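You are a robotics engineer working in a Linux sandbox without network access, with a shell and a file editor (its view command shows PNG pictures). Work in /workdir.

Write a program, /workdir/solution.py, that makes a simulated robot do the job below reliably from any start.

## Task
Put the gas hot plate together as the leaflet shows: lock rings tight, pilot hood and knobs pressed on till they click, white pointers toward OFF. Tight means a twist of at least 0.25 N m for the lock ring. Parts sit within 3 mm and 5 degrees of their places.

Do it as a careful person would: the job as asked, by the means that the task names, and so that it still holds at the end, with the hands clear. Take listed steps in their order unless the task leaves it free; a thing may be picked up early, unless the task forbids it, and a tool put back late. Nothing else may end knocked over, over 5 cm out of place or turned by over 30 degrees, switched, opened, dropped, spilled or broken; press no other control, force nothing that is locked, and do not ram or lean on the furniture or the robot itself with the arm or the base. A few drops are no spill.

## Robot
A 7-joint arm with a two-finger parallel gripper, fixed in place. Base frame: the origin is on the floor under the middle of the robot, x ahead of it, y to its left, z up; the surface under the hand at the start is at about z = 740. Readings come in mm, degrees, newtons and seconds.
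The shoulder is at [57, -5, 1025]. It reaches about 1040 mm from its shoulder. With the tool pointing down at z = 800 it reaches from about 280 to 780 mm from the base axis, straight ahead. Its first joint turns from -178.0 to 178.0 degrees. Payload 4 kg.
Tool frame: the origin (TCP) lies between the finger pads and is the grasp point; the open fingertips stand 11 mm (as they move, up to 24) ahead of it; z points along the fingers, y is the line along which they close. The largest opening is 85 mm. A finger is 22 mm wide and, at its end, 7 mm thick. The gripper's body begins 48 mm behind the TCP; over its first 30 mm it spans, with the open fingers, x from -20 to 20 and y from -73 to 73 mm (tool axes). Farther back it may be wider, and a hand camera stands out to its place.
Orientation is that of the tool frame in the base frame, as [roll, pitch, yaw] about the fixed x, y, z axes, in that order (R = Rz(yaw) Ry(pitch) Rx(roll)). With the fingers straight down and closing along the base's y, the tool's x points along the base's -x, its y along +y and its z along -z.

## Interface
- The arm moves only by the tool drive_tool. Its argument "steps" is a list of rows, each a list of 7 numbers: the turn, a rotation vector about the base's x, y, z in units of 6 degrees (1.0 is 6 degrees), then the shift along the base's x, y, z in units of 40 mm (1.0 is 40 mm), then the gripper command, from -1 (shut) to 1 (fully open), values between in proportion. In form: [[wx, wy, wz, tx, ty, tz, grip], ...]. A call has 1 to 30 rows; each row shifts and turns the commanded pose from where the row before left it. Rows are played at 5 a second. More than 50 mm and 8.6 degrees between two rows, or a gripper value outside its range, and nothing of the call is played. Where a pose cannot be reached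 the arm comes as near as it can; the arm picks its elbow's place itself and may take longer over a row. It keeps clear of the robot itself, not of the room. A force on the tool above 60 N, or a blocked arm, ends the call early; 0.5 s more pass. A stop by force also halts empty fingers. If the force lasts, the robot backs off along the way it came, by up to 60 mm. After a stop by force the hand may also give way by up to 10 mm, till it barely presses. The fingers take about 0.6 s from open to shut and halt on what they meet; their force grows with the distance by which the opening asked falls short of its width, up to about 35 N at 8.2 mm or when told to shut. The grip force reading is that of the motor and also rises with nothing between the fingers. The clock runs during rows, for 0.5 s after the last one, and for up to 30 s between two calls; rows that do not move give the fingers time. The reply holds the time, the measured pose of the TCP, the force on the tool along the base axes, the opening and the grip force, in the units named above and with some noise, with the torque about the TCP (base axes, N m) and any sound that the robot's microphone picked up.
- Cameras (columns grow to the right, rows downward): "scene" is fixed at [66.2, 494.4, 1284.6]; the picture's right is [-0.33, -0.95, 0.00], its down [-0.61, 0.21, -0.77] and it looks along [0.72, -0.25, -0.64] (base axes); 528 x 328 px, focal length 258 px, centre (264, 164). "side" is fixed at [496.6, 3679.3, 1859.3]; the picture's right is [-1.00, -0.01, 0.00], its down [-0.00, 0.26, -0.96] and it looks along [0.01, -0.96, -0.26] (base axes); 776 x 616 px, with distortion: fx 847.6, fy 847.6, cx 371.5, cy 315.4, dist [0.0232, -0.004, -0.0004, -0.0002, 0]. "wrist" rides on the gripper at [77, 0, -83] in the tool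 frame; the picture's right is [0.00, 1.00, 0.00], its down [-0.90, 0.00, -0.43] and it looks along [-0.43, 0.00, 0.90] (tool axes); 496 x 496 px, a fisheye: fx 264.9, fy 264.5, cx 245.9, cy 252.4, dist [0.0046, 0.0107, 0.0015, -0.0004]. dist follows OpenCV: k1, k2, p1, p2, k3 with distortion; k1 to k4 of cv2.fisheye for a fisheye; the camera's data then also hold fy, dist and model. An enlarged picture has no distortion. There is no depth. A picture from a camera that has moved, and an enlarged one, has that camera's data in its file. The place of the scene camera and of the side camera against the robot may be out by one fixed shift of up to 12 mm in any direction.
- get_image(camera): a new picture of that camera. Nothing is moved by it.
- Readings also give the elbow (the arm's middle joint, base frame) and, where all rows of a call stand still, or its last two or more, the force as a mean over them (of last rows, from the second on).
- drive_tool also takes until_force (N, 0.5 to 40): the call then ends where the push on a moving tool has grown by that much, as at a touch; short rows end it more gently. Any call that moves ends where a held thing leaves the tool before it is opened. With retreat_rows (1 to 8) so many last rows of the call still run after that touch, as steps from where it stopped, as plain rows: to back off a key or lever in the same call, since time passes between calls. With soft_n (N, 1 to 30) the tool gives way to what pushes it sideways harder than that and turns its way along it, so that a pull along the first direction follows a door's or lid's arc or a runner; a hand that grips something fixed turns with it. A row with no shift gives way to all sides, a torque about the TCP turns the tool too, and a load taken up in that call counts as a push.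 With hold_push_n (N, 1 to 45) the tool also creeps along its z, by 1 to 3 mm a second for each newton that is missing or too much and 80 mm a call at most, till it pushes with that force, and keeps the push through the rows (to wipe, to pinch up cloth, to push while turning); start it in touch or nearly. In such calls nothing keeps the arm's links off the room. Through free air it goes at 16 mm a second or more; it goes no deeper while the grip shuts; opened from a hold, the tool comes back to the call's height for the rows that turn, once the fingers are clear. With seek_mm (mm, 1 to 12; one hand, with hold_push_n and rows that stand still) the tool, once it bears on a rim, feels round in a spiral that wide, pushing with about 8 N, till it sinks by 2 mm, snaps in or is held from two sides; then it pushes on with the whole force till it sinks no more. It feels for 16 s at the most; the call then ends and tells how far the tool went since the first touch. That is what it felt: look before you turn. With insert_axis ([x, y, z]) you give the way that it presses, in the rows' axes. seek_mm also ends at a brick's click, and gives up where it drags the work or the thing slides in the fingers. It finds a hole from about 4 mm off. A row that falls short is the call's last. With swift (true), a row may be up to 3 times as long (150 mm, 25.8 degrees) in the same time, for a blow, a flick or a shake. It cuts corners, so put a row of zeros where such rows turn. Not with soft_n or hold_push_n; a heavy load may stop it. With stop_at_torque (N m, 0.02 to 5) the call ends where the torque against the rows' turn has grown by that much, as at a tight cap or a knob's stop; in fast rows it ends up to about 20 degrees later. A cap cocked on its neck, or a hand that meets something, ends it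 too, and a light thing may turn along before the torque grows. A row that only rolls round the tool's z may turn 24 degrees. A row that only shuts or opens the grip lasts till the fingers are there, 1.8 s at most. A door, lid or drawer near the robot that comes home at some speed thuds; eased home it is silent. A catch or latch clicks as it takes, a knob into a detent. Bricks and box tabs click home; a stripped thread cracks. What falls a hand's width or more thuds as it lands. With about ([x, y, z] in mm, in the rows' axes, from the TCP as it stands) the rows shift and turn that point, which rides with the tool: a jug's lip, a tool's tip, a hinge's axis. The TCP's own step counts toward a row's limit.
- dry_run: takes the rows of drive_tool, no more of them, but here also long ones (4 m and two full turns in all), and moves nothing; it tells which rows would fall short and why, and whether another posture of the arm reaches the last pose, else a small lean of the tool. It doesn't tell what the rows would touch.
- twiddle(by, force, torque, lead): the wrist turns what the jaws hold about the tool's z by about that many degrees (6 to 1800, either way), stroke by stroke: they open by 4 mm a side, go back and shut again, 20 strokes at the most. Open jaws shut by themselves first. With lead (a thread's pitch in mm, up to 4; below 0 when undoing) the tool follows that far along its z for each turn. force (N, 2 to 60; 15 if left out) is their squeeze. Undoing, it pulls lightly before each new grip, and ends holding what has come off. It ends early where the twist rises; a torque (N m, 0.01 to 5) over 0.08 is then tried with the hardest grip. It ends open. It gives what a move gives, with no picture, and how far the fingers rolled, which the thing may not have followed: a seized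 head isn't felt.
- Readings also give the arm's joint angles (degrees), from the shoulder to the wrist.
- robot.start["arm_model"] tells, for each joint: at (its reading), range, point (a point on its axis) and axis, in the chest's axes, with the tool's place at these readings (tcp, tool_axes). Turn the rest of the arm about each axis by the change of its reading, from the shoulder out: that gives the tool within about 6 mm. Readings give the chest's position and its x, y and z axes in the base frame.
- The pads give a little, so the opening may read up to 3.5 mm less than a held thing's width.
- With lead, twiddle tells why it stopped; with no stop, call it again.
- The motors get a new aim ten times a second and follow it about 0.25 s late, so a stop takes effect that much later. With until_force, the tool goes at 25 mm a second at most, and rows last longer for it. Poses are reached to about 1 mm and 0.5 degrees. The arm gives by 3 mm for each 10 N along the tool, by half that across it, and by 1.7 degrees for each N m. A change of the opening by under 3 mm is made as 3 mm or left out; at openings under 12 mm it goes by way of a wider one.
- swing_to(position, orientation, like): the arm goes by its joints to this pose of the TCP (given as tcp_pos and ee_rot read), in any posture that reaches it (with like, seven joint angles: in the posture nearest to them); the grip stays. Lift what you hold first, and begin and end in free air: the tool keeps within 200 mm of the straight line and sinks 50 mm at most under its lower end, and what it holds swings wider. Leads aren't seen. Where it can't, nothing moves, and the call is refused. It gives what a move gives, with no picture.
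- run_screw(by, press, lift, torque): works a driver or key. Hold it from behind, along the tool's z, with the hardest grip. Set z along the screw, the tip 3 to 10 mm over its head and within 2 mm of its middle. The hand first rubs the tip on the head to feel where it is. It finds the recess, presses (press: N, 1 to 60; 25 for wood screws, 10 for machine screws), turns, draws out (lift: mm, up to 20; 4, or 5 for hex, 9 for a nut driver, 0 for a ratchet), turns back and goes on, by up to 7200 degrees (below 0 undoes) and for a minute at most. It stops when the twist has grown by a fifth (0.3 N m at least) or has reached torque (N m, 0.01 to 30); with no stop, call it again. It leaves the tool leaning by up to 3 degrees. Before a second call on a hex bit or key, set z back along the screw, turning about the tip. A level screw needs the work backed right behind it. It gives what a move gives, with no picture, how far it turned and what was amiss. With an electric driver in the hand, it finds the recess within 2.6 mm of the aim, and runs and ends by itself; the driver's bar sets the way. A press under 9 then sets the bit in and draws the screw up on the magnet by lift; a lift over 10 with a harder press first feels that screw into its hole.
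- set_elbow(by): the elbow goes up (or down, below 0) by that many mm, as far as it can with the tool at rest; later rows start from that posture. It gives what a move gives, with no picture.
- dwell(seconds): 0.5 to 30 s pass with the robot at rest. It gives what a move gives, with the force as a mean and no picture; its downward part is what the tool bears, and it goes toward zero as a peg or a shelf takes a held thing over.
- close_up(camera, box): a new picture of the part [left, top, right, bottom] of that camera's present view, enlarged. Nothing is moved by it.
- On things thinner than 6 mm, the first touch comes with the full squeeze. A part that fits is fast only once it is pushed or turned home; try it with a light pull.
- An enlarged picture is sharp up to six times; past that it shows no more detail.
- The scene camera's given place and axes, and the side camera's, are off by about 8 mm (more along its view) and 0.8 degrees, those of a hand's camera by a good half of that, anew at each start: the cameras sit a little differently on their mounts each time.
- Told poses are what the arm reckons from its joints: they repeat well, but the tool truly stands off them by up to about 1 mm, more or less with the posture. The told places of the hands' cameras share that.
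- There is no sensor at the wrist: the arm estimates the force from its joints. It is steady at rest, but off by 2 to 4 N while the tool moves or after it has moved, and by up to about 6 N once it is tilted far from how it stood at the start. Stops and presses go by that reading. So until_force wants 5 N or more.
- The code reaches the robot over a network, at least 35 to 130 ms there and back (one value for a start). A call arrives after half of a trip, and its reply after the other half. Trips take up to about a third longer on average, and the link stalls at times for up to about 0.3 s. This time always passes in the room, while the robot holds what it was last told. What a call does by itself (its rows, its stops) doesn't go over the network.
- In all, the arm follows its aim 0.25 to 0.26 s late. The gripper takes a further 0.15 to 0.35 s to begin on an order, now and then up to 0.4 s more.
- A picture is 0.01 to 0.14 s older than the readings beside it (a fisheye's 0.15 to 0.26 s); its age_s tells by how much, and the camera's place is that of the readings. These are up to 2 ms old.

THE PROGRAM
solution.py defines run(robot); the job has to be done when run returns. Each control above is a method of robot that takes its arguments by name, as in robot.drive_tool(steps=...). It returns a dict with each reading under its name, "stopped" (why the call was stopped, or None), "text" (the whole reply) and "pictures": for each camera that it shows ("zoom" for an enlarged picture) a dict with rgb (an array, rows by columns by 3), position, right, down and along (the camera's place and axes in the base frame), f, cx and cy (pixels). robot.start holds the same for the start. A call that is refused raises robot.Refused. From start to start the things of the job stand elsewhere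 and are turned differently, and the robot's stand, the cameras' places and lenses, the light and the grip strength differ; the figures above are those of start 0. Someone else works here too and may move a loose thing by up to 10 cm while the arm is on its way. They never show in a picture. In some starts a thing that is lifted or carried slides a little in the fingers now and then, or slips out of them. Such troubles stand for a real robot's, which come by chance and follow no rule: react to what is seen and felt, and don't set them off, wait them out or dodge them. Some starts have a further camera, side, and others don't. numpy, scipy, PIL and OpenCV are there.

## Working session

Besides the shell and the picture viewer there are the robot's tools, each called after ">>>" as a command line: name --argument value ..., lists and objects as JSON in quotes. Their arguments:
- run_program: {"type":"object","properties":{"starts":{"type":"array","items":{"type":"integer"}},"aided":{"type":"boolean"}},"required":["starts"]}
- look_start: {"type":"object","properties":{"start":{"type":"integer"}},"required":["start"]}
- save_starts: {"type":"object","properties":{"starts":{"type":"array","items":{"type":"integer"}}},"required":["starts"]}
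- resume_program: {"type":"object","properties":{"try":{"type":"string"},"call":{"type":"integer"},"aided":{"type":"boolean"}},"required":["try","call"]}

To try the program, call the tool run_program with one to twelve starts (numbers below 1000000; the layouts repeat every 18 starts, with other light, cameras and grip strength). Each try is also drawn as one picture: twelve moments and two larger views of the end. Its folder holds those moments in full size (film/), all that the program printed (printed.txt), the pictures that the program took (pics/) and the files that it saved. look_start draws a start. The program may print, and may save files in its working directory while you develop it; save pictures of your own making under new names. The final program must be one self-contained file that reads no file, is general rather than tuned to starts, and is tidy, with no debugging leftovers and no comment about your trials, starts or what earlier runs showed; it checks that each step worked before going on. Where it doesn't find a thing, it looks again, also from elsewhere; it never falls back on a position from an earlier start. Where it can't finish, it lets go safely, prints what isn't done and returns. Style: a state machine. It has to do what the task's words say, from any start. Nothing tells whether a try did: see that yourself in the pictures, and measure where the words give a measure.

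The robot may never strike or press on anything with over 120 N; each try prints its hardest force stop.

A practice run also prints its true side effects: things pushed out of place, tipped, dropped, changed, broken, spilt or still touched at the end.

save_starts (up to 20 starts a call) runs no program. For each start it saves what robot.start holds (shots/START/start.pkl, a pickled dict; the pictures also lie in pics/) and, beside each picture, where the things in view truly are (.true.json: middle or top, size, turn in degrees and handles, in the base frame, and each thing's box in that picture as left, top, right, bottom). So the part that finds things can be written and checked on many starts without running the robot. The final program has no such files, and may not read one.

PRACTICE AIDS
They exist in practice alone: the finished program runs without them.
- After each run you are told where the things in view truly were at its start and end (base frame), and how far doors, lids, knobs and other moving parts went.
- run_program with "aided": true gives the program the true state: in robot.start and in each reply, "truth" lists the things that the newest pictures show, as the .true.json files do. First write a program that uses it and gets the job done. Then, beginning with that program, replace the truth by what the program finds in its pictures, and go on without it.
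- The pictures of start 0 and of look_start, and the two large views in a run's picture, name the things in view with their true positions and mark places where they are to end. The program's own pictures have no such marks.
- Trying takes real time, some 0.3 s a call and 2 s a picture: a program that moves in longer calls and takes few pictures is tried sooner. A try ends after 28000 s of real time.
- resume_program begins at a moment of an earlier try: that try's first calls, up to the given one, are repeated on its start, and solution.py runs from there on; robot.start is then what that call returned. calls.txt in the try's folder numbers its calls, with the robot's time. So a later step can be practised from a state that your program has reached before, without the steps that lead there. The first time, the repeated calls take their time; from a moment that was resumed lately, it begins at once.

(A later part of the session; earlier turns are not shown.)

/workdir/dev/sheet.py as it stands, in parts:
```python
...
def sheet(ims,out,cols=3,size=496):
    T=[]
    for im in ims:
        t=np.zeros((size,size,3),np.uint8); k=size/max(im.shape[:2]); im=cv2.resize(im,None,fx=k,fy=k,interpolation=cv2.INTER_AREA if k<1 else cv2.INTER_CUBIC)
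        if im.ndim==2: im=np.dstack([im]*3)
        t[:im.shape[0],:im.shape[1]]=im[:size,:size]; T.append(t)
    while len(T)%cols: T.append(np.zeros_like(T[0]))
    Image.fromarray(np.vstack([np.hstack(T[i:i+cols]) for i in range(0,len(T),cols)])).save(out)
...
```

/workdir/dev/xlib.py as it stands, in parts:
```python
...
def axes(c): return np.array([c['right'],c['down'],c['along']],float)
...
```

```bash
cd /workdir; ls runs; cut -c1-250 runs/005*/printed.txt
```

```text
001_start0
003_start0
004_start0
005_start0
005_start1
005_start10
005_start4
(array([ 4.2 , 28.92, -0.  , 71.26,  0.  , 79.83,  0.16]), np.float64(2.5421824223788765e-07))
swing 8.0 [571.4, 38.7, 1027.7] [179.9, -0.1, 4.4] F [-1.0, -1.1, 3.2] T [0.18, -0.25, 0.15] w 85.3 0.0 q [3.8, 28.9, -0.7, 71.4, 0.4, 79.7, -0.1] stop None []
2.604637861251831
0 0 10.7 [718.9, 50.3, 946.1] [179.9, -0.1, 4.4] F [-2.3, -0.2, 0.6] T [-0.08, -0.47, 0.25] w 85.3 0.1 q [4.4, 55.4, 0.3, 36.2, -0.2, 88.4, 0.2] stop None ['mean force: [-1.51, -0.42, 1.19]', "joints allow a turn about the tool's z of: [190.0, -180.0
     (array([ 4.24, 55.54,  0.  , 35.89, -0.  , 88.58,  0.13]), np.float64(1.9474668533803196e-07)) [-0.37  0.15  0.6 ] [-0.19  0.45 -0.75]
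0 0 12.8 [689.7, 47.9, 882.6] [-179.6, 0.1, 4.5] F [0.0, -0.4, 2.8] T [0.1, 0.04, 0.19] w 85.3 0.1 q [4.0, 51.9, -0.3, 55.1, -0.2, 73.0, 0.4] stop None ['mean force: [0.02, -0.42, 2.8]', "joints allow a turn about the tool's z of: [200.0, -200.0]"]
     (array([ 4.23, 51.82,  0.  , 55.36, -0.  , 72.83,  0.13]), np.float64(2.56089050102067e-07)) [0.44 0.03 0.1 ] [0.14 1.11 0.43]
0 25 15.3 [659.0, 45.5, 914.4] [179.7, -24.9, 4.2] F [-0.6, -0.5, 1.5] T [0.07, 0.01, 0.2] w 85.3 0.0 q [4.3, 31.4, -0.2, 95.6, 1.1, 28.2, -1.1] stop None ['mean force: [-0.65, -0.5, 1.51]', "joints allow a turn about the tool's z of: [220.0, -230.0]
     (array([ 4.19, 31.26, -0.  , 95.75, -0.15, 28.  ,  0.29]), np.float64(9.307202060805746e-06)) [ 0.6  -0.02 -0.28] [-0.63 -0.04 -0.63]
0 -15 18.4 [663.9, 46.5, 925.9] [-179.8, 14.8, 4.5] F [-0.2, 0.3, 1.4] T [0.15, -0.01, 0.15] w 85.3 0.0 q [4.3, 61.6, 0.5, 28.4, -0.5, 104.8, 0.3] stop None ['mean force: [-0.14, 0.32, 1.34]', "joints allow a turn about the tool's z of: [180.0, -180.
     (array([  4.24,  62.19,   0.  ,  27.12,   0.03, 105.7 ,   0.13]), np.float64(1.9208481042293594e-05)) [-0.75  0.5   0.  ] [-0.13 -0.46 -0.35]
60 0 21.9 [700.2, 64.7, 927.4] [179.9, 0.1, 64.1] F [0.1, 2.3, 0.4] T [-0.32, 0.06, 0.02] w 85.3 0.0 q [2.2, 52.7, -10.2, 45.9, 8.3, 81.9, 54.6] stop None ['mean force: [0.14, 2.3, 0.38]', "joints allow a turn about the tool's z of: [250.0, -130.0]"]
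     (array([ 5.76, 52.09,  0.  , 46.37, -0.  , 81.55, 58.61]), np.float64(1.8830394848616075e-06)) [ 0.65 -1.1  -0.1 ] [-0.01  0.38  0.45]
90 0 24.6 [690.7, 50.8, 892.0] [-180.0, 0.3, 94.0] F [-1.0, 0.4, 2.1] T [-0.08, -0.16, 0.08] w 85.3 0.0 q [-1.7, 52.9, -16.3, 53.5, 13.6, 75.2, 82.2] stop None ['mean force: [-0.93, 0.42, 2.14]', "joints allow a turn about the tool's z of: [290.0, -1
     (array([ 4.46, 51.68,  0.  , 53.95, -0.  , 74.38, 89.9 ]), np.float64(2.9509610953937227e-07)) [-0.11  0.26  0.5 ] [-0.13  1.1  -0.75]
130 0 27.5 [677.2, 62.3, 926.6] [-179.9, 0.1, 134.6] F [0.6, 0.2, 0.2] T [-0.07, 0.07, 0.04] w 85.3 0.0 q [-4.3, 50.7, -25.3, 53.8, 19.8, 79.1, 118.2] stop None ['mean force: [0.62, 0.18, 0.21]', "joints allow a turn about the tool's z of: [330.0, -7
     (array([  5.63,  48.16,   0.  ,  54.4 ,  -0.  ,  77.44, 128.74]), np.float64(1.3430242082298112e-07)) [ 0.01  0.18 -0.9 ] [-0.02 -0.61 -0.52]
150 15 29.9 [654.6, 51.2, 903.9] [172.2, 12.8, 153.5] F [-1.6, -0.1, 0.3] T [0.12, -0.14, 0.22] w 85.3 0.0 q [-12.7, 39.9, -30.0, 84.2, 27.1, 47.5, 129.3] stop None ['mean force: [-1.55, -0.08, 0.34]', "joints allow a turn about the tool's z of: [360
     (array([  4.82,  36.1 ,  -0.  ,  84.97,   0.17,  43.95, 149.44]), np.float64(5.7146659173668015e-08)) [-0.48  0.34  0.36] [-0.25 -0.43 -0.82]
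80 20 33.8 [652.7, 64.3, 921.4] [160.6, -3.4, 85.0] F [0.9, -1.3, 0.1] T [0.17, 0.2, 0.19] w 85.3 0.0 q [-1.3, 33.2, -12.0, 89.4, 12.2, 38.8, 68.5] stop None ['mean force: [0.96, -1.33, 0.14]', "joints allow a turn about the tool's z of: [300.0, -140
     (array([ 6.47, 32.21,  0.  , 90.18,  1.18, 37.63, 77.09]), np.float64(2.1606581299238314e-07)) [ 0.72 -0.24 -0.07] [-0.14 -0.88 -0.16]
0 10 37.9 [707.9, 49.8, 996.0] [179.9, -10.0, 4.4] F [-0.6, 0.1, 1.8] T [0.06, -0.05, 0.01] w 85.3 0.1 q [7.2, 42.3, 6.8, 54.2, -4.9, 73.8, 2.8] stop None ['mean force: [-0.62, 0.08, 1.81]', "joints allow a turn about the tool's z of: [200.0, -190.0]
     (array([ 4.23, 42.45,  0.  , 53.76, -0.03, 73.8 ,  0.14]), np.float64(3.9168956656491597e-07)) [-0.45  0.48 -0.38] [-0.34 -0.84 -0.3 ]
-60 0 41.3 [702.3, 31.6, 927.4] [179.8, -0.2, -55.7] F [0.0, 0.7, 2.5] T [-0.15, 0.01, 0.22] w 85.3 0.0 q [9.8, 52.6, 19.9, 46.8, -15.6, 82.7, -51.1] stop None ['mean force: [0.0, 0.66, 2.53]', "joints allow a turn about the tool's z of: [130.0, -250
     (array([  2.71,  52.1 ,   0.  ,  46.36,  -0.  ,  81.55, -58.35]), np.float64(1.8981081355680847e-06)) [ 0.16 -0.09 -0.1 ] [-0.24 -0.37 -0.49]
-90 0 44.0 [690.8, 45.6, 891.9] [-179.7, -0.2, -85.6] F [0.2, -1.2, 0.9] T [0.3, 0.07, 0.12] w 85.3 0.1 q [14.3, 52.4, 25.4, 55.3, -20.4, 75.8, -78.7] stop None ['mean force: [0.21, -1.21, 0.93]', "joints allow a turn about the tool's z of: [110.0, -
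     (array([  4.  ,  51.68,   0.  ,  53.94,  -0.  ,  74.39, -89.64]), np.float64(2.961879185174136e-07)) [-0.39  0.14  0.4 ] [-0.32 -0.26 -0.02]
-130 0 46.8 [680.1, 31.9, 927.0] [179.8, 0.4, -125.6] F [-0.7, -0.3, 0.5] T [0.1, -0.11, 0.05] w 85.3 0.0 q [16.2, 50.3, 33.7, 55.4, -26.1, 80.5, -114.1] stop None ['mean force: [-0.75, -0.34, 0.5]', "joints allow a turn about the tool's z of: [70.0,
     (array([   2.83,   48.17,    0.  ,   54.39,   -0.  ,   77.45, -128.47]), np.float64(1.288935701874531e-07)) [ 0.61 -0.05 -0.5 ] [ 0.27  0.02 -0.  ]
-150 15 49.3 [655.7, 40.2, 903.0] [-172.3, 12.8, -144.9] F [-0.5, -1.1, 0.8] T [0.21, 0.15, 0.0] w 85.3 0.1 q [26.4, 40.0, 38.8, 86.0, -33.8, 49.9, -123.9] stop None ['mean force: [-0.39, -1.19, 0.82]', "joints allow a turn about the tool's z of: [70
     (array([   3.58,   36.1 ,   -0.  ,   84.96,   -0.29,   43.95, -149.04]), np.float64(5.690496512518924e-08)) [-0.23  0.46 -0.54] [-0.43 -0.03 -0.54]
-80 20 53.1 [655.1, 25.7, 922.0] [-160.2, -3.2, -76.2] F [-1.4, -2.6, 0.1] T [0.33, -0.19, 0.32] w 85.3 0.1 q [14.7, 32.8, 20.1, 90.7, -20.0, 39.5, -61.7] stop None ['mean force: [-1.44, -2.6, 0.05]', "joints allow a turn about the tool's z of: [140.
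     (array([  1.91,  32.22,  -0.01,  90.18,  -1.36,  37.64, -76.62]), np.float64(2.0943822278240988e-07)) [ 0.16 -0.05  0.53] [-0.1   0.53  0.14]
[{'name': 'leaflet', 'centre': [968.0, 65.0, 873.0], 'size': [420.0, 193.0, 265.0], 'yaw': -84.0, 'tilt': 0, 'foot_top_z': [740.0, 1005.0]}] 43.21127700805664
(array([-0.6 , 16.72, -0.  , 89.97, -0.  , 73.3 ,  0.18]), np.float64(9.038698546343464e-06))
swing 7.5 [481.6, -2.8, 1028.3] [-179.7, -0.1, -0.3] F [0.8, 0.9, -0.7] T [-0.07, 0.14, -0.05] w 85.3 0.1 q [0.9, 16.6, 2.3, 90.1, -1.0, 73.3, 1.3] stop None []
2.3130853176116943
0 0 9.9 [630.9, -4.4, 944.9] [179.6, 0.2, -0.7] F [0.0, 0.4, -1.0] T [-0.08, 0.05, -0.15] w 85.3 0.0 q [0.1, 40.1, 0.9, 67.0, -0.2, 73.1, -0.1] stop None ['mean force: [0.04, 0.32, -0.95]', "joints allow a turn about the tool's z of: [200.0, -200.0]"
     (array([-0.55, 39.93,  0.  , 67.18, -0.  , 72.88,  0.13]), np.float64(7.165175415934754e-05)) [ 0.55 -0.19 -0.6 ] [-0.53  0.01 -0.27]
0 0 11.7 [599.8, -4.0, 882.8] [179.9, -0.2, -0.2] F [1.7, -0.4, -1.2] T [0.16, 0.27, -0.02] w 85.3 0.1 q [-0.3, 39.4, 0.4, 80.8, -0.2, 59.7, 0.5] stop None ['mean force: [1.59, -0.3, -1.2]', "joints allow a turn about the tool's z of: [220.0, -210.0]
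     (array([-0.56, 39.58, -0.  , 80.4 , -0.  , 60.01,  0.14]), np.float64(6.659556864481904e-08)) [-0.45 -0.01  0.3 ] [-0.61 -0.18 -0.53]
0 25 14.1 [569.8, -3.5, 914.2] [-179.6, -24.9, -0.4] F [2.0, -1.3, -0.3] T [0.33, 0.21, -0.01] w 85.3 0.0 q [-1.7, 21.8, -1.0, 112.8, -0.7, 20.6, 1.1] stop None ['mean force: [1.8, -1.19, -0.39]', "joints allow a turn about the tool's z of: [240.0, -
     (array([ -0.62,  21.6 ,  -0.01, 113.02,  -0.23,  20.37,   0.39]), np.float64(8.317568434298058e-08)) [ 0.5   0.26 -0.48] [-0.23 -0.03 -0.3 ]
0 -15 17.0 [658.0, -4.7, 925.3] [179.8, 15.0, -0.5] F [0.4, 0.6, -0.5] T [-0.18, 0.18, -0.11] w 85.3 0.0 q [-0.1, 59.8, 1.5, 32.3, -1.0, 102.9, 0.5] stop None ['mean force: [0.36, 0.78, -0.67]', "joints allow a turn about the tool's z of: [190.0, -18
     (array([ -0.53,  60.04,   0.  ,  31.8 ,   0.02, 103.15,   0.12]), np.float64(4.046149100531693e-06)) [-0.49 -0.28 -0.6 ] [-0.29  0.05  0.45]
60 0 20.2 [612.6, 12.7, 927.7] [-179.9, -0.1, 59.5] F [1.3, 0.0, -2.0] T [0.06, 0.29, -0.02] w 85.3 0.1 q [-5.8, 39.3, -12.9, 73.2, 8.6, 68.5, 52.1] stop None ['mean force: [1.33, -0.03, -2.01]', "joints allow a turn about the tool's z of: [270.0, -1
     (array([ 1.22, 38.31,  0.  , 73.73, -0.  , 67.95, 58.36]), np.float64(6.425767003558273e-05)) [ 0.6  -0.33  0.2 ] [-0.22  0.29 -0.48]
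90 0 22.6 [602.1, -0.9, 892.0] [-180.0, -0.1, 89.5] F [0.3, -0.3, -0.4] T [0.11, 0.11, -0.1] w 85.3 0.0 q [-11.4, 41.0, -20.0, 78.7, 14.6, 62.8, 78.8] stop None ['mean force: [0.38, -0.35, -0.28]', "joints allow a turn about the tool's z of: [300.0, 
     (array([-0.29, 39.18, -0.  , 79.32, -0.  , 61.5 , 89.87]), np.float64(4.330770214740672e-08)) [0.08 0.55 0.5 ] [ 0.09 -0.28  0.16]
130 0 25.2 [589.0, 10.7, 927.0] [179.9, 0.2, 129.7] F [0.1, -0.1, -0.4] T [0.0, 0.13, -0.03] w 85.3 0.0 q [-16.2, 39.1, -31.1, 78.7, 20.8, 67.7, 112.8] stop None ['mean force: [0.23, -0.21, -0.28]', "joints allow a turn about the tool's z of: [350.0,
     (array([  1.07,  35.4 ,  -0.  ,  79.19,  -0.  ,  65.41, 128.51]), np.float64(4.5989016102794265e-05)) [-0.42 -0.52 -0.5 ] [-0.11  0.34  0.32]
150 15 27.4 [566.7, 2.0, 904.2] [172.3, 12.9, 148.8] F [1.2, -0.3, -0.6] T [0.06, 0.13, -0.2] w 85.3 0.1 q [-24.0, 30.7, -35.2, 102.6, 29.6, 39.6, 123.7] stop None ['mean force: [1.23, -0.35, -0.93]', "joints allow a turn about the tool's z of: [360.
     (array([  0.14,  25.98,  -0.  , 103.66,   0.25,  35.35, 149.25]), np.float64(1.4861425324473505e-05)) [0.26 0.16 0.66] [0.44 0.63 0.33]
80 20 31.0 [564.5, 15.6, 921.6] [160.1, -3.3, 80.2] F [0.6, -0.1, 0.0] T [0.05, 0.0, -0.09] w 85.3 0.1 q [-9.6, 23.1, -15.9, 107.7, 15.4, 30.7, 63.6] stop None ['mean force: [0.78, -0.19, -0.2]', "joints allow a turn about the tool's z of: [310.0, -1
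     (array([  2.18,  22.12,   0.  , 107.94,   1.78,  29.96,  76.01]), np.float64(3.9252266250002774e-05)) [ 0.   -0.13  0.13] [-0.58 -0.19  0.06]
0 10 34.8 [619.7, -4.1, 995.9] [-179.8, -10.1, -0.6] F [0.8, -0.5, -1.7] T [0.18, 0.14, -0.05] w 85.3 0.0 q [0.9, 29.1, 2.6, 77.9, -1.8, 63.0, 1.4] stop None ['mean force: [0.77, -0.72, -1.49]', "joints allow a turn about the tool's z of: [210.0, -21
     (array([-0.57, 29.15, -0.  , 77.7 , -0.03, 63.14,  0.16]), np.float64(9.45696835212099e-08)) [ 0.3   0.03 -0.48] [-0.28 -0.01 -0.25]
-60 0 37.9 [611.6, -20.9, 927.0] [180.0, 0.3, -60.3] F [0.7, -0.6, -0.6] T [0.12, 0.12, -0.05] w 85.3 0.1 q [6.5, 38.7, 16.5, 74.1, -11.3, 68.9, -49.7] stop None ['mean force: [0.78, -0.67, -0.47]', "joints allow a turn about the tool's z of: [150.0,
     (array([ -2.33,  38.32,  -0.  ,  73.71,  -0.  ,  67.96, -58.08]), np.float64(6.36235488506524e-05)) [-0.15  0.28 -0.5 ] [-0.23 -0.11  0.4 ]
-90 0 40.5 [602.3, -6.3, 891.8] [-179.8, 0.0, -90.6] F [0.0, -0.2, -0.1] T [0.09, -0.05, 0.13] w 85.3 0.0 q [12.6, 40.2, 23.6, 80.1, -16.8, 63.0, -76.9] stop None ['mean force: [0.14, -0.2, -0.09]', "joints allow a turn about the tool's z of: [120.0,
     (array([ -0.83,  39.19,  -0.  ,  79.29,  -0.  ,  61.51, -89.58]), np.float64(4.3144864700176793e-08)) [0.32 0.25 0.3 ] [-0.12  0.2  -0.28]
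-130 0 43.0 [589.3, -19.1, 927.7] [-180.0, -0.1, -130.2] F [1.0, -0.9, -1.2] T [0.2, 0.21, -0.06] w 85.3 0.0 q [17.4, 38.1, 34.6, 80.0, -22.0, 68.7, -110.8] stop None ['mean force: [1.04, -0.74, -1.46]', "joints allow a turn about the tool's z of: [9
     (array([  -2.21,   35.41,   -0.  ,   79.16,   -0.  ,   65.42, -128.21]), np.float64(4.665065059157314e-05)) [ 0.11 -0.06  0.2 ] [-0.03 -0.5  -0.01]
-150 15 45.2 [566.2, -9.7, 903.7] [-172.8, 12.9, -149.7] F [0.6, -0.4, -0.5] T [0.12, 0.08, -0.03] w 85.3 0.2 q [24.7, 29.2, 37.9, 104.4, -30.7, 40.6, -121.7] stop None ['mean force: [0.8, -0.66, -0.55]', "joints allow a turn about the tool's z of: [
     (array([  -1.36,   25.99,   -0.  ,  103.64,   -0.42,   35.36, -148.75]), np.float64(1.4586325069861536e-05)) [-0.16 -0.39  0.16] [-0.01 -0.26 -0.15]
-80 20 48.8 [564.2, -22.3, 921.1] [-159.8, -3.6, -81.0] F [-0.8, -0.3, -0.3] T [0.12, -0.09, -0.07] w 85.3 0.0 q [10.8, 22.3, 18.7, 109.0, -17.2, 30.3, -61.7] stop None ['mean force: [-0.49, -0.3, -0.37]', "joints allow a turn about the tool's z of: 
     (array([ -3.42,  22.13,  -0.01, 107.92,  -2.03,  29.99, -75.43]), np.float64(4.0254742895816286e-05)) [-0.01  0.87 -0.37] [-0.05  0.07 -0.03]
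[{'name': 'leaflet', 'centre': [906.0, -40.0, 873.0], 'size': [420.0, 193.0, 265.0], 'yaw': -89.0, 'tilt': 0, 'foot_top_z': [740.0, 1005.0]}] 40.67716073989868
(array([-45.83,  26.07,  -0.  ,  75.94,  -0.  ,  77.98,   0.15]), np.float64(2.6134152202909415e-07))
swing 4.9 [404.4, -351.7, 1027.6] [179.8, 0.1, -45.5] F [-0.5, 1.2, 1.4] T [-0.34, -0.29, 0.01] w 85.3 0.0 q [-45.8, 26.2, -0.3, 75.9, 0.3, 78.1, 0.0] stop None []
1.3719406127929688
0 0 7.3 [506.9, -458.7, 945.6] [-179.8, -0.2, -45.6] F [0.3, 1.1, 1.2] T [-0.25, -0.17, -0.05] w 85.3 0.1 q [-45.7, 51.0, 0.8, 45.3, -0.9, 83.5, 0.7] stop None ['mean force: [0.21, 1.03, 1.22]', "joints allow a turn about the tool's z of: [190.0, -19
     (array([-45.79,  51.25,   0.  ,  44.83,  -0.01,  83.91,   0.12]), np.float64(2.0905839625129373e-06)) [-0.91 -0.42  0.1 ] [0.38 0.07 0.04]
0 0 9.3 [487.3, -436.4, 883.0] [-179.8, 0.1, -46.1] F [0.3, 1.1, 1.9] T [-0.4, -0.05, 0.18] w 85.3 0.0 q [-45.4, 48.8, 0.9, 61.6, -0.9, 69.7, 0.3] stop None ['mean force: [0.26, 1.03, 1.96]', "joints allow a turn about the tool's z of: [200.0, -200.0
     (array([-45.8 ,  48.74,   0.  ,  61.83,  -0.01,  69.42,   0.12]), np.float64(5.355701237798864e-05)) [0.52 0.35 0.5 ] [ 0.17  0.1  -0.1 ]
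0 25 11.5 [465.3, -415.1, 914.4] [179.7, -24.8, -45.6] F [-0.6, 1.3, 0.6] T [-0.32, -0.24, 0.18] w 85.3 0.0 q [-45.3, 29.2, 0.6, 99.6, -0.1, 26.4, 0.2] stop None ['mean force: [-0.63, 1.38, 0.7]', "joints allow a turn about the tool's z of: [230.0, -
     (array([-45.85,  29.05,  -0.  ,  99.88,  -0.17,  26.06,   0.3 ]), np.float64(2.1560274851708528e-05)) [ 0.15 -0.49 -0.28] [-0.18 -0.21 -0.22]
0 -15 14.4 [483.6, -433.5, 925.7] [180.0, 14.7, -45.5] F [-0.4, 0.0, 1.5] T [-0.21, -0.04, -0.02] w 85.3 0.1 q [-45.3, 61.6, 2.0, 28.4, -1.5, 104.8, 0.8] stop None ['mean force: [-0.35, -0.03, 1.52]', "joints allow a turn about the tool's z of: [180.
     (array([-45.78,  62.19,   0.  ,  27.17,   0.02, 105.63,   0.11]), np.float64(1.357578422584993e-05)) [-0.21  0.21 -0.2 ] [-0.33  0.34 -0.14]
60 0 17.6 [507.7, -434.1, 927.9] [-179.8, 0.3, 14.2] F [-0.8, 0.3, 1.5] T [-0.04, -0.22, 0.14] w 85.3 0.0 q [-47.8, 49.4, -9.4, 52.5, 7.4, 78.8, 54.4] stop None ['mean force: [-0.86, 0.28, 1.39]', "joints allow a turn about the tool's z of: [250.0, -
     (array([-44.22,  48.54,   0.  ,  53.69,  -0.01,  77.77,  58.54]), np.float64(1.1641864337737692e-07)) [ 0.57 -0.99  0.4 ] [0.74 0.71 0.69]
90 0 20.0 [489.4, -435.8, 891.7] [-180.0, -0.4, 44.4] F [1.0, -0.1, 1.2] T [-0.12, 0.07, -0.04] w 85.3 0.1 q [-52.8, 49.6, -16.1, 60.4, 12.4, 71.5, 82.6] stop None ['mean force: [0.98, -0.14, 1.25]', "joints allow a turn about the tool's z of: [290.0
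     (array([-45.55,  48.53,   0.  ,  60.51,  -0.01,  70.95,  89.88]), np.float64(4.936244365732515e-05)) [-0.42  0.42  0.2 ] [ 0.06  0.69 -0.18]
130 0 22.8 [490.1, -418.3, 927.0] [179.8, 0.2, 84.4] F [0.1, 1.3, 1.0] T [-0.3, -0.05, 0.11] w 85.3 0.0 q [-55.5, 47.3, -25.2, 60.6, 18.9, 75.4, 117.3] stop None ['mean force: [0.07, 1.26, 0.98]', "joints allow a turn about the tool's z of: [330.0, -
     (array([-44.35,  44.98,   0.  ,  60.82,  -0.01,  74.2 , 128.67]), np.float64(3.9043824100417626e-05)) [ 0.15  0.05 -0.5 ] [-0.24 -0.53  0.35]
150 15 24.9 [467.2, -408.6, 903.5] [172.6, 13.0, 103.4] F [1.0, 0.6, 0.4] T [-0.18, 0.09, 0.13] w 85.3 0.1 q [-62.9, 37.4, -29.3, 88.6, 26.8, 45.3, 128.4] stop None ['mean force: [0.93, 0.62, 0.43]', "joints allow a turn about the tool's z of: [360.0
     (array([-45.17,  33.75,  -0.  ,  89.48,   0.19,  41.77, 149.36]), np.float64(1.0753376595099932e-07)) [ 0.09  0.04 -0.04] [-0.45 -0.48  0.08]
80 20 28.6 [476.5, -397.8, 920.6] [160.2, -3.3, 35.2] F [-1.8, 1.7, -0.2] T [-0.3, -0.44, 0.2] w 85.3 0.2 q [-50.5, 30.6, -10.7, 94.1, 11.3, 36.0, 68.8] stop None ['mean force: [-1.91, 1.68, -0.19]', "joints allow a turn about the tool's z of: [300.0
     (array([-43.45,  29.9 ,   0.  ,  94.44,   1.29,  35.67,  76.86]), np.float64(1.283956172907589e-07)) [ 0.9  -0.32 -0.87] [ 0.18 -0.27  0.97]
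0 10 32.4 [500.4, -450.4, 996.3] [179.8, -10.0, -45.7] F [-0.4, 1.5, 1.0] T [-0.19, -0.18, 0.15] w 85.3 0.0 q [-41.3, 39.1, 9.2, 60.2, -6.3, 71.1, 3.8] stop None ['mean force: [-0.4, 1.49, 1.02]', "joints allow a turn about the tool's z of: [200.0, -
     (array([-45.81,  39.16,   0.  ,  60.  ,  -0.03,  70.83,   0.13]), np.float64(5.640977690291038e-08)) [ 0.24  0.05 -0.08] [-0.01  0.11  0.49]
-60 0 35.6 [482.3, -456.7, 928.1] [-180.0, -0.3, -105.8] F [0.6, 1.2, 1.5] T [-0.28, -0.02, -0.03] w 85.3 0.0 q [-38.3, 48.9, 21.9, 54.8, -16.4, 78.8, -49.4] stop None ['mean force: [0.58, 1.2, 1.55]', "joints allow a turn about the tool's z of: [140
     (array([-47.37,  48.52,   0.  ,  53.73,  -0.  ,  77.75, -58.31]), np.float64(1.2338578244452948e-07)) [-0.37  0.32  0.6 ] [-0.59  0.44 -0.14]
-90 0 38.4 [486.2, -439.9, 892.1] [-179.8, 0.2, -135.6] F [0.9, 1.3, 1.0] T [-0.24, -0.06, -0.02] w 85.3 0.1 q [-33.8, 49.8, 27.8, 61.6, -22.1, 73.1, -76.4] stop None ['mean force: [0.79, 1.27, 1.01]', "joints allow a turn about the tool's z of: [110
     (array([-46.03,  48.51,   0.  ,  60.56,  -0.  ,  70.93, -89.65]), np.float64(4.933970773284576e-05)) [ 0.02 -0.12  0.6 ] [0.28 0.03 0.04]
-130 0 41.1 [468.4, -438.8, 927.5] [179.9, 0.0, -175.7] F [-0.8, 1.0, 1.3] T [-0.31, -0.27, -0.1] w 85.3 0.1 q [-30.6, 47.9, 37.4, 61.9, -27.4, 78.3, -111.9] stop None ['mean force: [-0.78, 1.09, 1.38]', "joints allow a turn about the tool's z of: [7
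     (array([ -47.24,   44.96,    0.  ,   60.85,   -0.  ,   74.18, -128.44]), np.float64(3.704527480673884e-05)) [0.09 0.69 0.  ] [0.05 0.28 0.07]
-150 15 43.4 [458.8, -417.1, 903.1] [-172.5, 13.0, 165.1] F [-0.3, 1.2, 0.8] T [-0.29, -0.27, 0.16] w 85.3 0.0 q [-21.6, 38.1, 41.1, 90.6, -35.8, 48.4, -121.1] stop None ['mean force: [-0.41, 1.17, 0.87]', "joints allow a turn about the tool's z of: 
     (array([ -46.46,   33.74,   -0.  ,   89.5 ,   -0.31,   41.76, -149.02]), np.float64(1.1494431494914656e-07)) [-0.33 -0.66 -0.44] [0.38 0.58 0.06]
-80 20 47.0 [447.9, -424.4, 921.7] [-160.3, -3.5, -126.3] F [-0.9, 2.3, -0.5] T [-0.48, -0.27, 0.21] w 85.3 0.0 q [-33.5, 30.6, 22.0, 95.1, -21.1, 37.7, -60.2] stop None ['mean force: [-0.89, 2.15, -0.54]', "joints allow a turn about the tool's z of:
     (array([-48.21,  29.89,  -0.01,  94.47,  -1.48,  35.66, -76.42]), np.float64(1.6796292925391754e-07)) [0.12 0.27 0.23] [0.35 0.54 0.3 ]
[{'name': 'leaflet', 'centre': [757.0, -548.0, 873.0], 'size': [420.0, 193.0, 265.0], 'yaw': -140.0, 'tilt': 0, 'foot_top_z': [740.0, 1005.0]}] 41.809332847595215
(array([-1.39, 36.14,  0.  , 58.85,  0.01, 85.01,  0.14]), np.float64(5.808512048588455e-07))
swing 8.0 [621.1, -12.0, 1028.6] [179.9, 0.1, -1.2] F [-0.6, 0.5, -1.1] T [0.05, -0.21, -0.05] w 85.1 0.2 q [-1.8, 36.2, -1.1, 58.6, 0.7, 85.3, -0.3] stop None []
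2.152963876724243
0 0 10.2 [737.0, -15.4, 944.8] [-180.0, 0.1, -1.3] F [-0.4, 0.9, -0.5] T [-0.11, -0.17, 0.04] w 85.1 0.1 q [-1.4, 59.9, -0.1, 26.8, 0.1, 93.4, 0.1] stop None ['mean force: [-0.49, 1.0, -0.52]', "joints allow a turn about the tool's z of: [180.0, -180
     (array([-1.36, 59.69,  0.  , 27.1 ,  0.01, 93.21,  0.12]), np.float64(8.715477523158674e-06)) [ 0.17 -0.49 -0.7 ] [ 0.01  0.27 -0.11]
0 0 12.2 [738.2, -14.8, 882.5] [-179.7, -0.3, -1.3] F [-0.1, 0.7, -0.7] T [0.02, -0.19, -0.05] w 85.1 0.0 q [-1.6, 60.3, -0.4, 37.3, 0.0, 82.1, 0.1] stop None ['mean force: [-0.22, 0.74, -0.65]', "joints allow a turn about the tool's z of: [190.0, -1
     (array([-1.36, 60.85,  0.  , 36.09,  0.01, 83.06,  0.12]), np.float64(1.8113684859599744e-07)) [-1.05  0.16  0.  ] [0.18 0.31 0.04]
0 25 14.5 [708.9, -14.1, 915.0] [180.0, -25.0, -1.3] F [0.2, -0.3, -0.5] T [0.02, -0.1, 0.13] w 85.1 0.1 q [-2.0, 36.7, -1.0, 85.3, 1.1, 32.9, -0.8] stop None ['mean force: [0.29, -0.33, -0.53]', "joints allow a turn about the tool's z of: [220.0, -2
     (array([-1.4 , 36.72, -0.  , 85.4 , -0.11, 32.88,  0.24]), np.float64(5.311265037259243e-07)) [0.59 0.18 0.32] [-0.02 -0.33  0.69]
0 -15 17.2 [666.4, -14.1, 925.3] [179.9, 15.0, -1.2] F [1.6, 0.4, 0.0] T [-0.05, 0.06, -0.08] w 85.1 0.0 q [-1.3, 62.3, 0.2, 27.0, 0.1, 105.7, 0.2] stop None ['mean force: [1.53, 0.4, 0.05]', "joints allow a turn about the tool's z of: [180.0, -180.0
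     (array([ -1.36,  62.22,   0.  ,  27.1 ,   0.04, 105.68,   0.12]), np.float64(1.936625298033808e-05)) [ 0.15 -0.75 -0.6 ] [ 0.09 -0.21  0.19]
60 0 20.4 [742.8, 2.6, 927.5] [-179.9, 0.1, 58.9] F [0.0, 1.1, -0.7] T [-0.11, -0.13, -0.08] w 85.1 0.0 q [-1.5, 61.6, -7.9, 26.6, 6.9, 92.1, 56.9] stop None ['mean force: [0.09, 1.12, -0.69]', "joints allow a turn about the tool's z of: [240.0, -120
     (array([ 0.07, 61.19,  0.01, 27.14,  0.01, 91.67, 58.69]), np.float64(8.751927982378523e-06)) [-0.05  0.53  0.  ] [-0.19  0.28  0.77]
90 0 22.8 [741.2, -12.7, 891.5] [179.8, 0.0, 88.3] F [1.5, 0.5, 0.5] T [-0.08, 0.07, 0.01] w 85.1 0.1 q [-4.3, 61.5, -12.2, 34.1, 10.7, 84.9, 85.8] stop None ['mean force: [1.47, 0.47, 0.41]', "joints allow a turn about the tool's z of: [280.0, -90.0
     (array([-1.16, 61.02,  0.  , 34.06,  0.01, 84.91, 89.91]), np.float64(5.001079288528369e-07)) [ 0.14 -0.25  0.  ] [-0.14  0.2   0.01]
130 0 25.4 [728.8, 0.8, 927.1] [179.9, 0.1, 129.0] F [0.5, 1.5, -1.6] T [-0.19, -0.1, -0.03] w 85.1 0.0 q [-5.0, 58.6, -18.7, 35.0, 15.9, 87.8, 123.4] stop None ['mean force: [0.5, 1.58, -1.59]', "joints allow a turn about the tool's z of: [310.0, -6
     (array([ -0.08,  57.45,   0.  ,  35.17,   0.01,  87.37, 128.84]), np.float64(2.9853868909412996e-07)) [ 0.16  0.39 -0.4 ] [-0.14 -0.53 -0.46]
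150 15 27.8 [705.7, -8.9, 903.4] [172.3, 12.9, 147.9] F [0.1, 0.8, -1.0] T [-0.13, -0.09, -0.01] w 85.1 0.1 q [-13.0, 44.5, -23.4, 72.7, 21.8, 51.7, 135.1] stop None ['mean force: [0.27, 0.75, -1.03]', "joints allow a turn about the tool's z of: [360
     (array([ -0.84,  42.04,   0.  ,  73.4 ,   0.14,  49.56, 149.52]), np.float64(1.4967693974009913e-05)) [ 0.17 -0.26 -0.14] [ 0.15 -0.57 -0.08]
80 20 31.4 [703.7, 5.5, 921.7] [160.3, -3.6, 79.2] F [1.2, 0.3, -0.8] T [0.0, 0.01, -0.04] w 85.1 0.0 q [-3.1, 38.2, -6.4, 79.3, 6.9, 42.8, 73.1] stop None ['mean force: [1.25, 0.21, -0.93]', "joints allow a turn about the tool's z of: [290.0, -130.0
     (array([ 0.67, 37.97,  0.  , 79.38,  0.97, 42.66, 77.49]), np.float64(9.257594579783775e-05)) [-0.09  0.23  0.23] [-0.24 -0.54  0.13]
0 10 35.4 [758.0, -14.8, 995.7] [-179.6, -9.9, -1.2] F [0.6, 0.5, -0.6] T [0.04, -0.07, -0.02] w 85.1 0.1 q [1.9, 51.8, 12.1, 35.6, -10.5, 83.4, 4.0] stop None ['mean force: [0.65, 0.48, -0.7]', "joints allow a turn about the tool's z of: [190.0, -18
     (array([-1.37, 51.88,  0.  , 35.13, -0.01, 82.99,  0.13]), np.float64(2.921615153657816e-07)) [-0.4   0.58 -0.68] [-0.53 -0.54 -0.04]
-60 0 38.6 [742.5, -32.6, 926.9] [179.7, 0.1, -61.1] F [1.1, 0.2, -0.1] T [0.03, 0.07, -0.07] w 85.1 0.0 q [1.3, 61.8, 20.1, 26.4, -17.5, 93.4, -53.6] stop None ['mean force: [1.07, 0.11, -0.14]', "joints allow a turn about the tool's z of: [120.0, -
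     (array([ -2.8 ,  61.23,   0.  ,  27.04,   0.01,  91.72, -58.44]), np.float64(9.086566406798131e-06)) [ 0.41 -0.47 -0.6 ] [-0.05 -0.07  1.01]
-90 0 41.1 [740.8, -17.3, 891.7] [-179.8, 0.1, -91.3] F [0.1, -0.2, -0.5] T [0.13, -0.17, 0.07] w 85.1 0.0 q [4.7, 61.2, 23.8, 35.2, -20.8, 85.9, -82.5] stop None ['mean force: [0.18, -0.15, -0.54]', "joints allow a turn about the tool's z of: [100.0
     (array([ -1.58,  61.07,   0.  ,  33.97,   0.01,  84.96, -89.66]), np.float64(5.215138821768051e-07)) [-0.14  0.25  0.2 ] [-0.15  0.17  0.51]
-130 0 43.8 [728.3, -29.9, 927.9] [-180.0, 0.0, -131.3] F [-0.7, 1.0, -1.8] T [-0.13, -0.25, -0.06] w 85.1 0.1 q [5.3, 58.4, 29.8, 35.8, -25.0, 89.6, -119.7] stop None ['mean force: [-0.71, 0.95, -1.87]', "joints allow a turn about the tool's z of: [
     (array([  -2.67,   57.49,    0.  ,   35.1 ,    0.01,   87.41, -128.57]), np.float64(3.081289984644779e-07)) [ 0.33 -0.05  0.4 ] [-0.49 -0.36  0.41]
-150 15 46.1 [705.0, -19.6, 902.9] [-172.3, 12.7, -150.2] F [2.1, 0.3, 0.1] T [-0.05, 0.22, 0.03] w 85.1 0.0 q [16.4, 45.1, 35.3, 74.2, -31.8, 54.8, -128.0] stop None ['mean force: [2.08, 0.16, 0.19]', "joints allow a turn about the tool's z of: [60.
     (array([  -1.97,   42.05,   -0.  ,   73.38,   -0.24,   49.57, -149.14]), np.float64(1.4718697345491212e-05)) [-0.29  0.19 -0.64] [-0.48  0.87  0.13]
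-80 20 49.6 [702.6, -33.5, 922.9] [-160.4, -3.3, -82.0] F [0.0, 1.0, 0.1] T [-0.04, -0.1, -0.12] w 85.1 0.1 q [6.8, 38.4, 18.0, 79.6, -17.9, 44.6, -65.2] stop None ['mean force: [-0.03, 1.07, 0.16]', "joints allow a turn about the tool's z of: [130.0
     (array([ -3.47,  37.99,  -0.  ,  79.34,  -1.11,  42.69, -77.09]), np.float64(9.056917423739226e-05)) [-0.33  0.12  1.43] [-0.13 -0.49  0.08]
[{'name': 'leaflet', 'centre': [1009.0, 30.0, 873.0], 'size': [420.0, 193.0, 265.0], 'yaw': -89.0, 'tilt': 0, 'foot_top_z': [740.0, 1005.0]}] 42.62678647041321
```

```bash
cd /workdir/dev; cat >> xlib.py <<'EOF'
def rays(c,uv):
    uv=np.asarray(uv,float); x=(uv[...,0]-c['cx'])/c['f']; y=(uv[...,1]-c['cy'])/c.get('fy',c['f'])
    if c.get('model')=='fisheye':
        td=np.hypot(x,y); t=td.copy(); k=c['dist']
        for _ in range(8): t=td/(1+k[0]*t**2+k[1]*t**4+k[2]*t**6+k[3]*t**8)
        s=np.sin(t)/np.maximum(td,1e-9); d=np.stack([x*s,y*s,np.cos(t)],-1)
    else:
        d=np.stack([x,y,np.ones_like(x)],-1); d/=np.linalg.norm(d,axis=-1,keepdims=True)
    return d@axes(c)
def onplane(c,uv,z):
    d=rays(c,uv); return c['position']+d*((z-c['position'][2])/d[...,2])[...,None]
EOF
cat > /tmp/a.py <<'EOF'
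import sys; sys.path.insert(0,'/workdir/dev')
from xlib import *; from sheet import sheet
ims=[]
for s in (0,1,4,10):
    L=pickle.load(open(f'/workdir/runs/005_start{s}/log.pkl','rb'))
    a=np.array([l['R'].T@(l['cam']['position']-l['p']) for l in L]); b=np.array([Rot.from_matrix(l['R'].T@axes(l['cam']).T).as_euler('xyz',degrees=True) for l in L])
    print(s,a.mean(0),a.std(0),b.mean(0),b.std(0),{k:v for k,v in L[0]['cam'].items() if k in('f','fy','cx','cy','dist')})
    ims+=[L[i]['cam']['rgb'] for i in (0,1,6)]
sheet(ims,'/tmp/s.png',3,420)
EOF
python3 /tmp/a.py
```

```text
0 [ 76.83   0.13 -83.91] [0.55 0.46 0.15] [-25.48   0.01  90.04] [0.04 0.03 0.03] {'f': 264.9, 'cx': 245.9, 'cy': 252.4, 'fy': 264.5, 'dist': array([ 0.  ,  0.01,  0.  , -0.  ])}
1 [ 76.75   0.1  -84.24] [0.57 0.48 0.15] [-25.49  -0.02  89.95] [0.04 0.05 0.04] {'f': 264.9, 'cx': 245.9, 'cy': 252.4, 'fy': 264.5, 'dist': array([ 0.  ,  0.01,  0.  , -0.  ])}
4 [ 77.05  -0.06 -84.22] [0.67 0.71 0.27] [-25.48   0.01  89.95] [0.03 0.03 0.02] {'f': 264.9, 'cx': 245.9, 'cy': 252.4, 'fy': 264.5, 'dist': array([ 0.  ,  0.01,  0.  , -0.  ])}
10 [ 76.78   0.18 -83.92] [0.42 0.43 0.17] [-25.47  -0.01  90.04] [0.07 0.07 0.04] {'f': 264.9, 'cx': 245.9, 'cy': 252.4, 'fy': 264.5, 'dist': array([ 0.  ,  0.01,  0.  , -0.  ])}
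```

View /tmp/s.png

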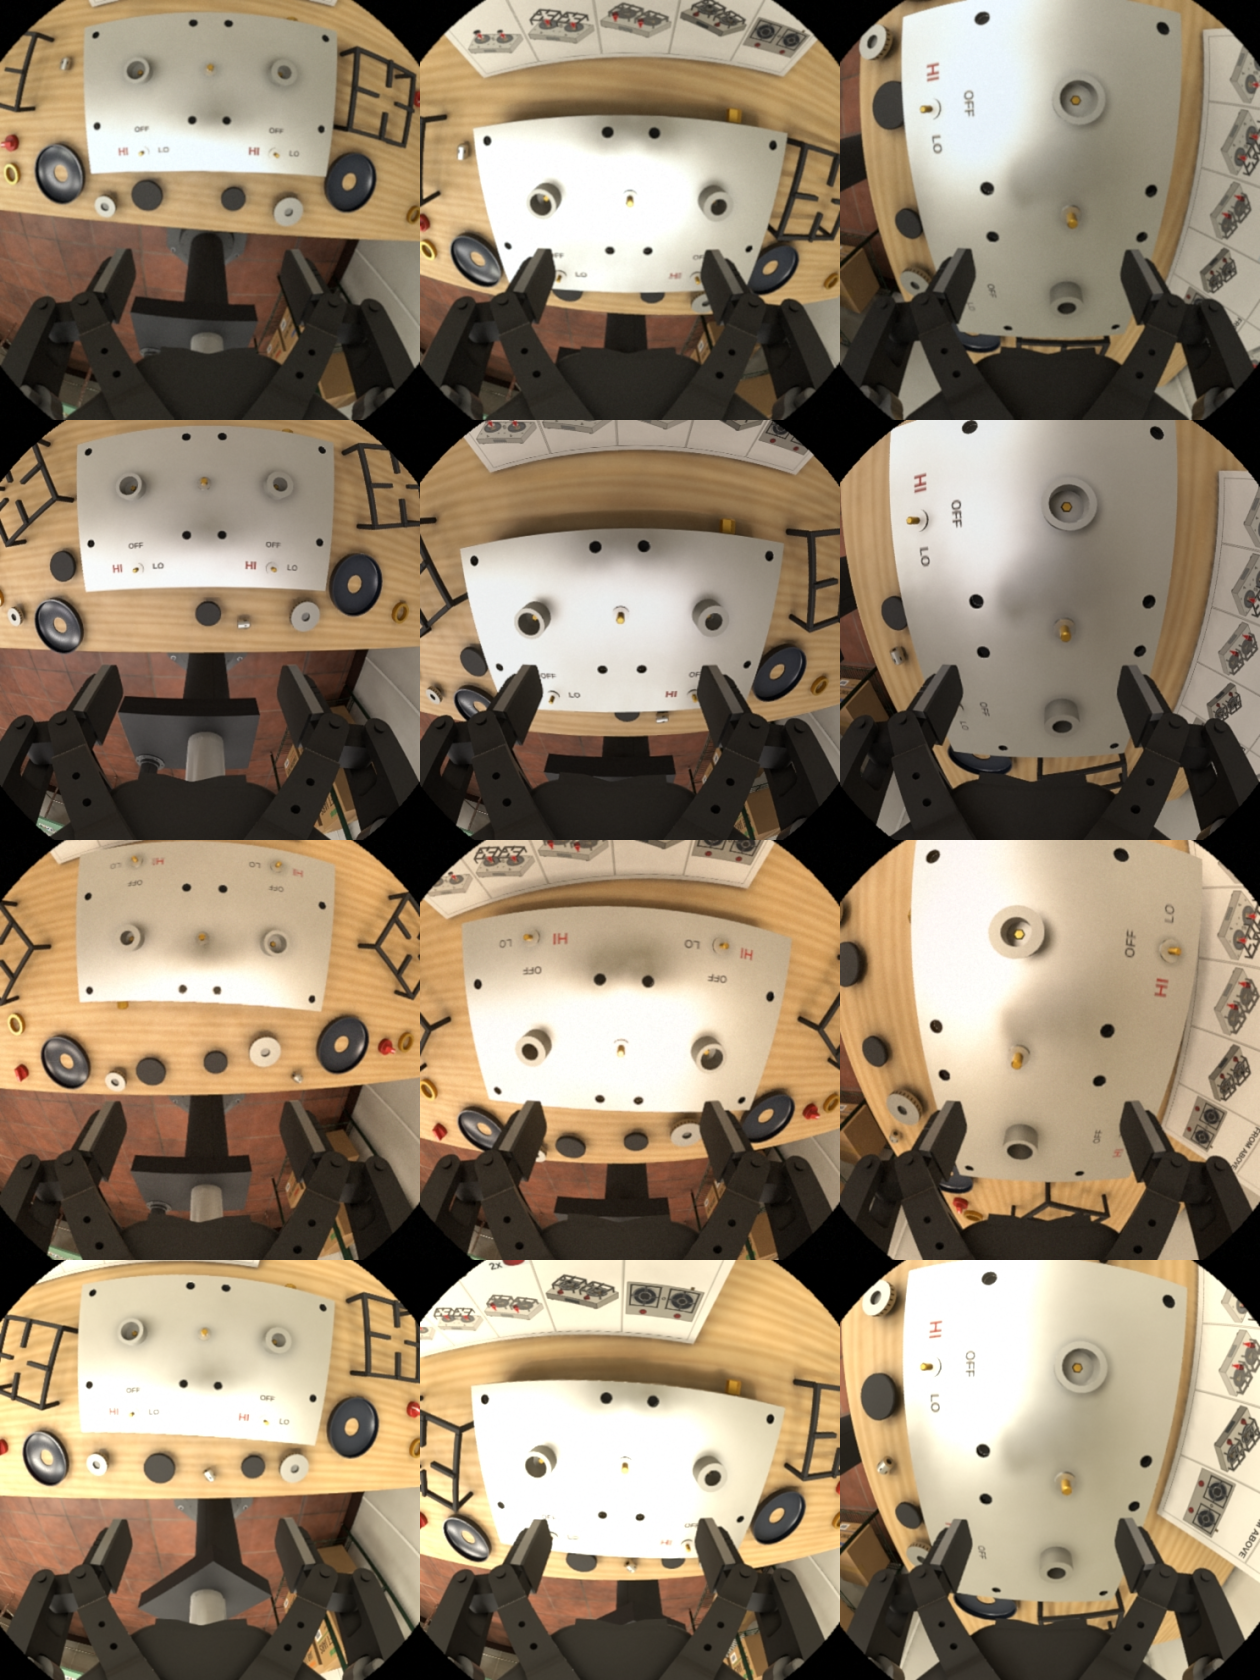

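```bash
cd /workdir/dev; cat > /tmp/a.py <<'EOF'
import sys; sys.path.insert(0,'/workdir/dev')
from xlib import *
for s in (0,1,4,10):
    L=pickle.load(open(f'/workdir/runs/005_start{s}/log.pkl','rb'))
    A=np.vstack([np.hstack([l['R'],np.eye(3)]) for l in L]); y=np.hstack([l['cam']['position']-l['p'] for l in L])
    x=np.linalg.lstsq(A,y,rcond=None)[0]; print(s,x,(A@x-y).reshape(-1,3).std(0))
print(np.array([l['R'].T@(l['cam']['position']-l['p']) for l in L]))
print(L[0]['cam'].keys(), L[0]['cam']['position'].tolist(), L[0]['cam']['right'].tolist())
EOF
python3 /tmp/a.py
```

```text
0 [ 76.79  -0.04 -82.91   0.2   -0.63   1.04] [0.13 0.13 0.15]
1 [ 76.95   0.01 -82.86  -0.76  -0.33   1.33] [0.13 0.18 0.15]
4 [ 76.82  -0.04 -83.12   0.87   0.04   1.21] [0.14 0.16 0.16]
10 [ 76.87   0.05 -83.03  -0.61  -0.09   0.87] [0.14 0.14 0.15]
[[ 76.44   0.4  -84.03]
 [ 76.74   0.68 -83.64]
 [ 76.6    0.29 -83.74]
 [ 77.18   0.64 -84.08]
 [ 76.41   0.73 -83.83]
 [ 76.15  -0.1  -83.8 ]
 [ 76.39  -0.51 -83.67]
 [ 76.71  -0.42 -83.77]
 [ 76.61  -0.55 -84.04]
 [ 76.1   -0.05 -84.14]
 [ 76.67   0.61 -84.16]
 [ 77.14   0.74 -84.  ]
 [ 77.29   0.24 -83.97]
 [ 77.52   0.16 -83.9 ]
 [ 77.18  -0.07 -84.11]
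 [ 77.3    0.15 -83.78]]
dict_keys(['position', 'right', 'down', 'along', 'f', 'cx', 'cy', 'fy', 'dist', 'model', 'age_s', 'rgb']) [458.0, -406.4, 1111.5] [-0.7136, -0.7006, 0.0028]
```

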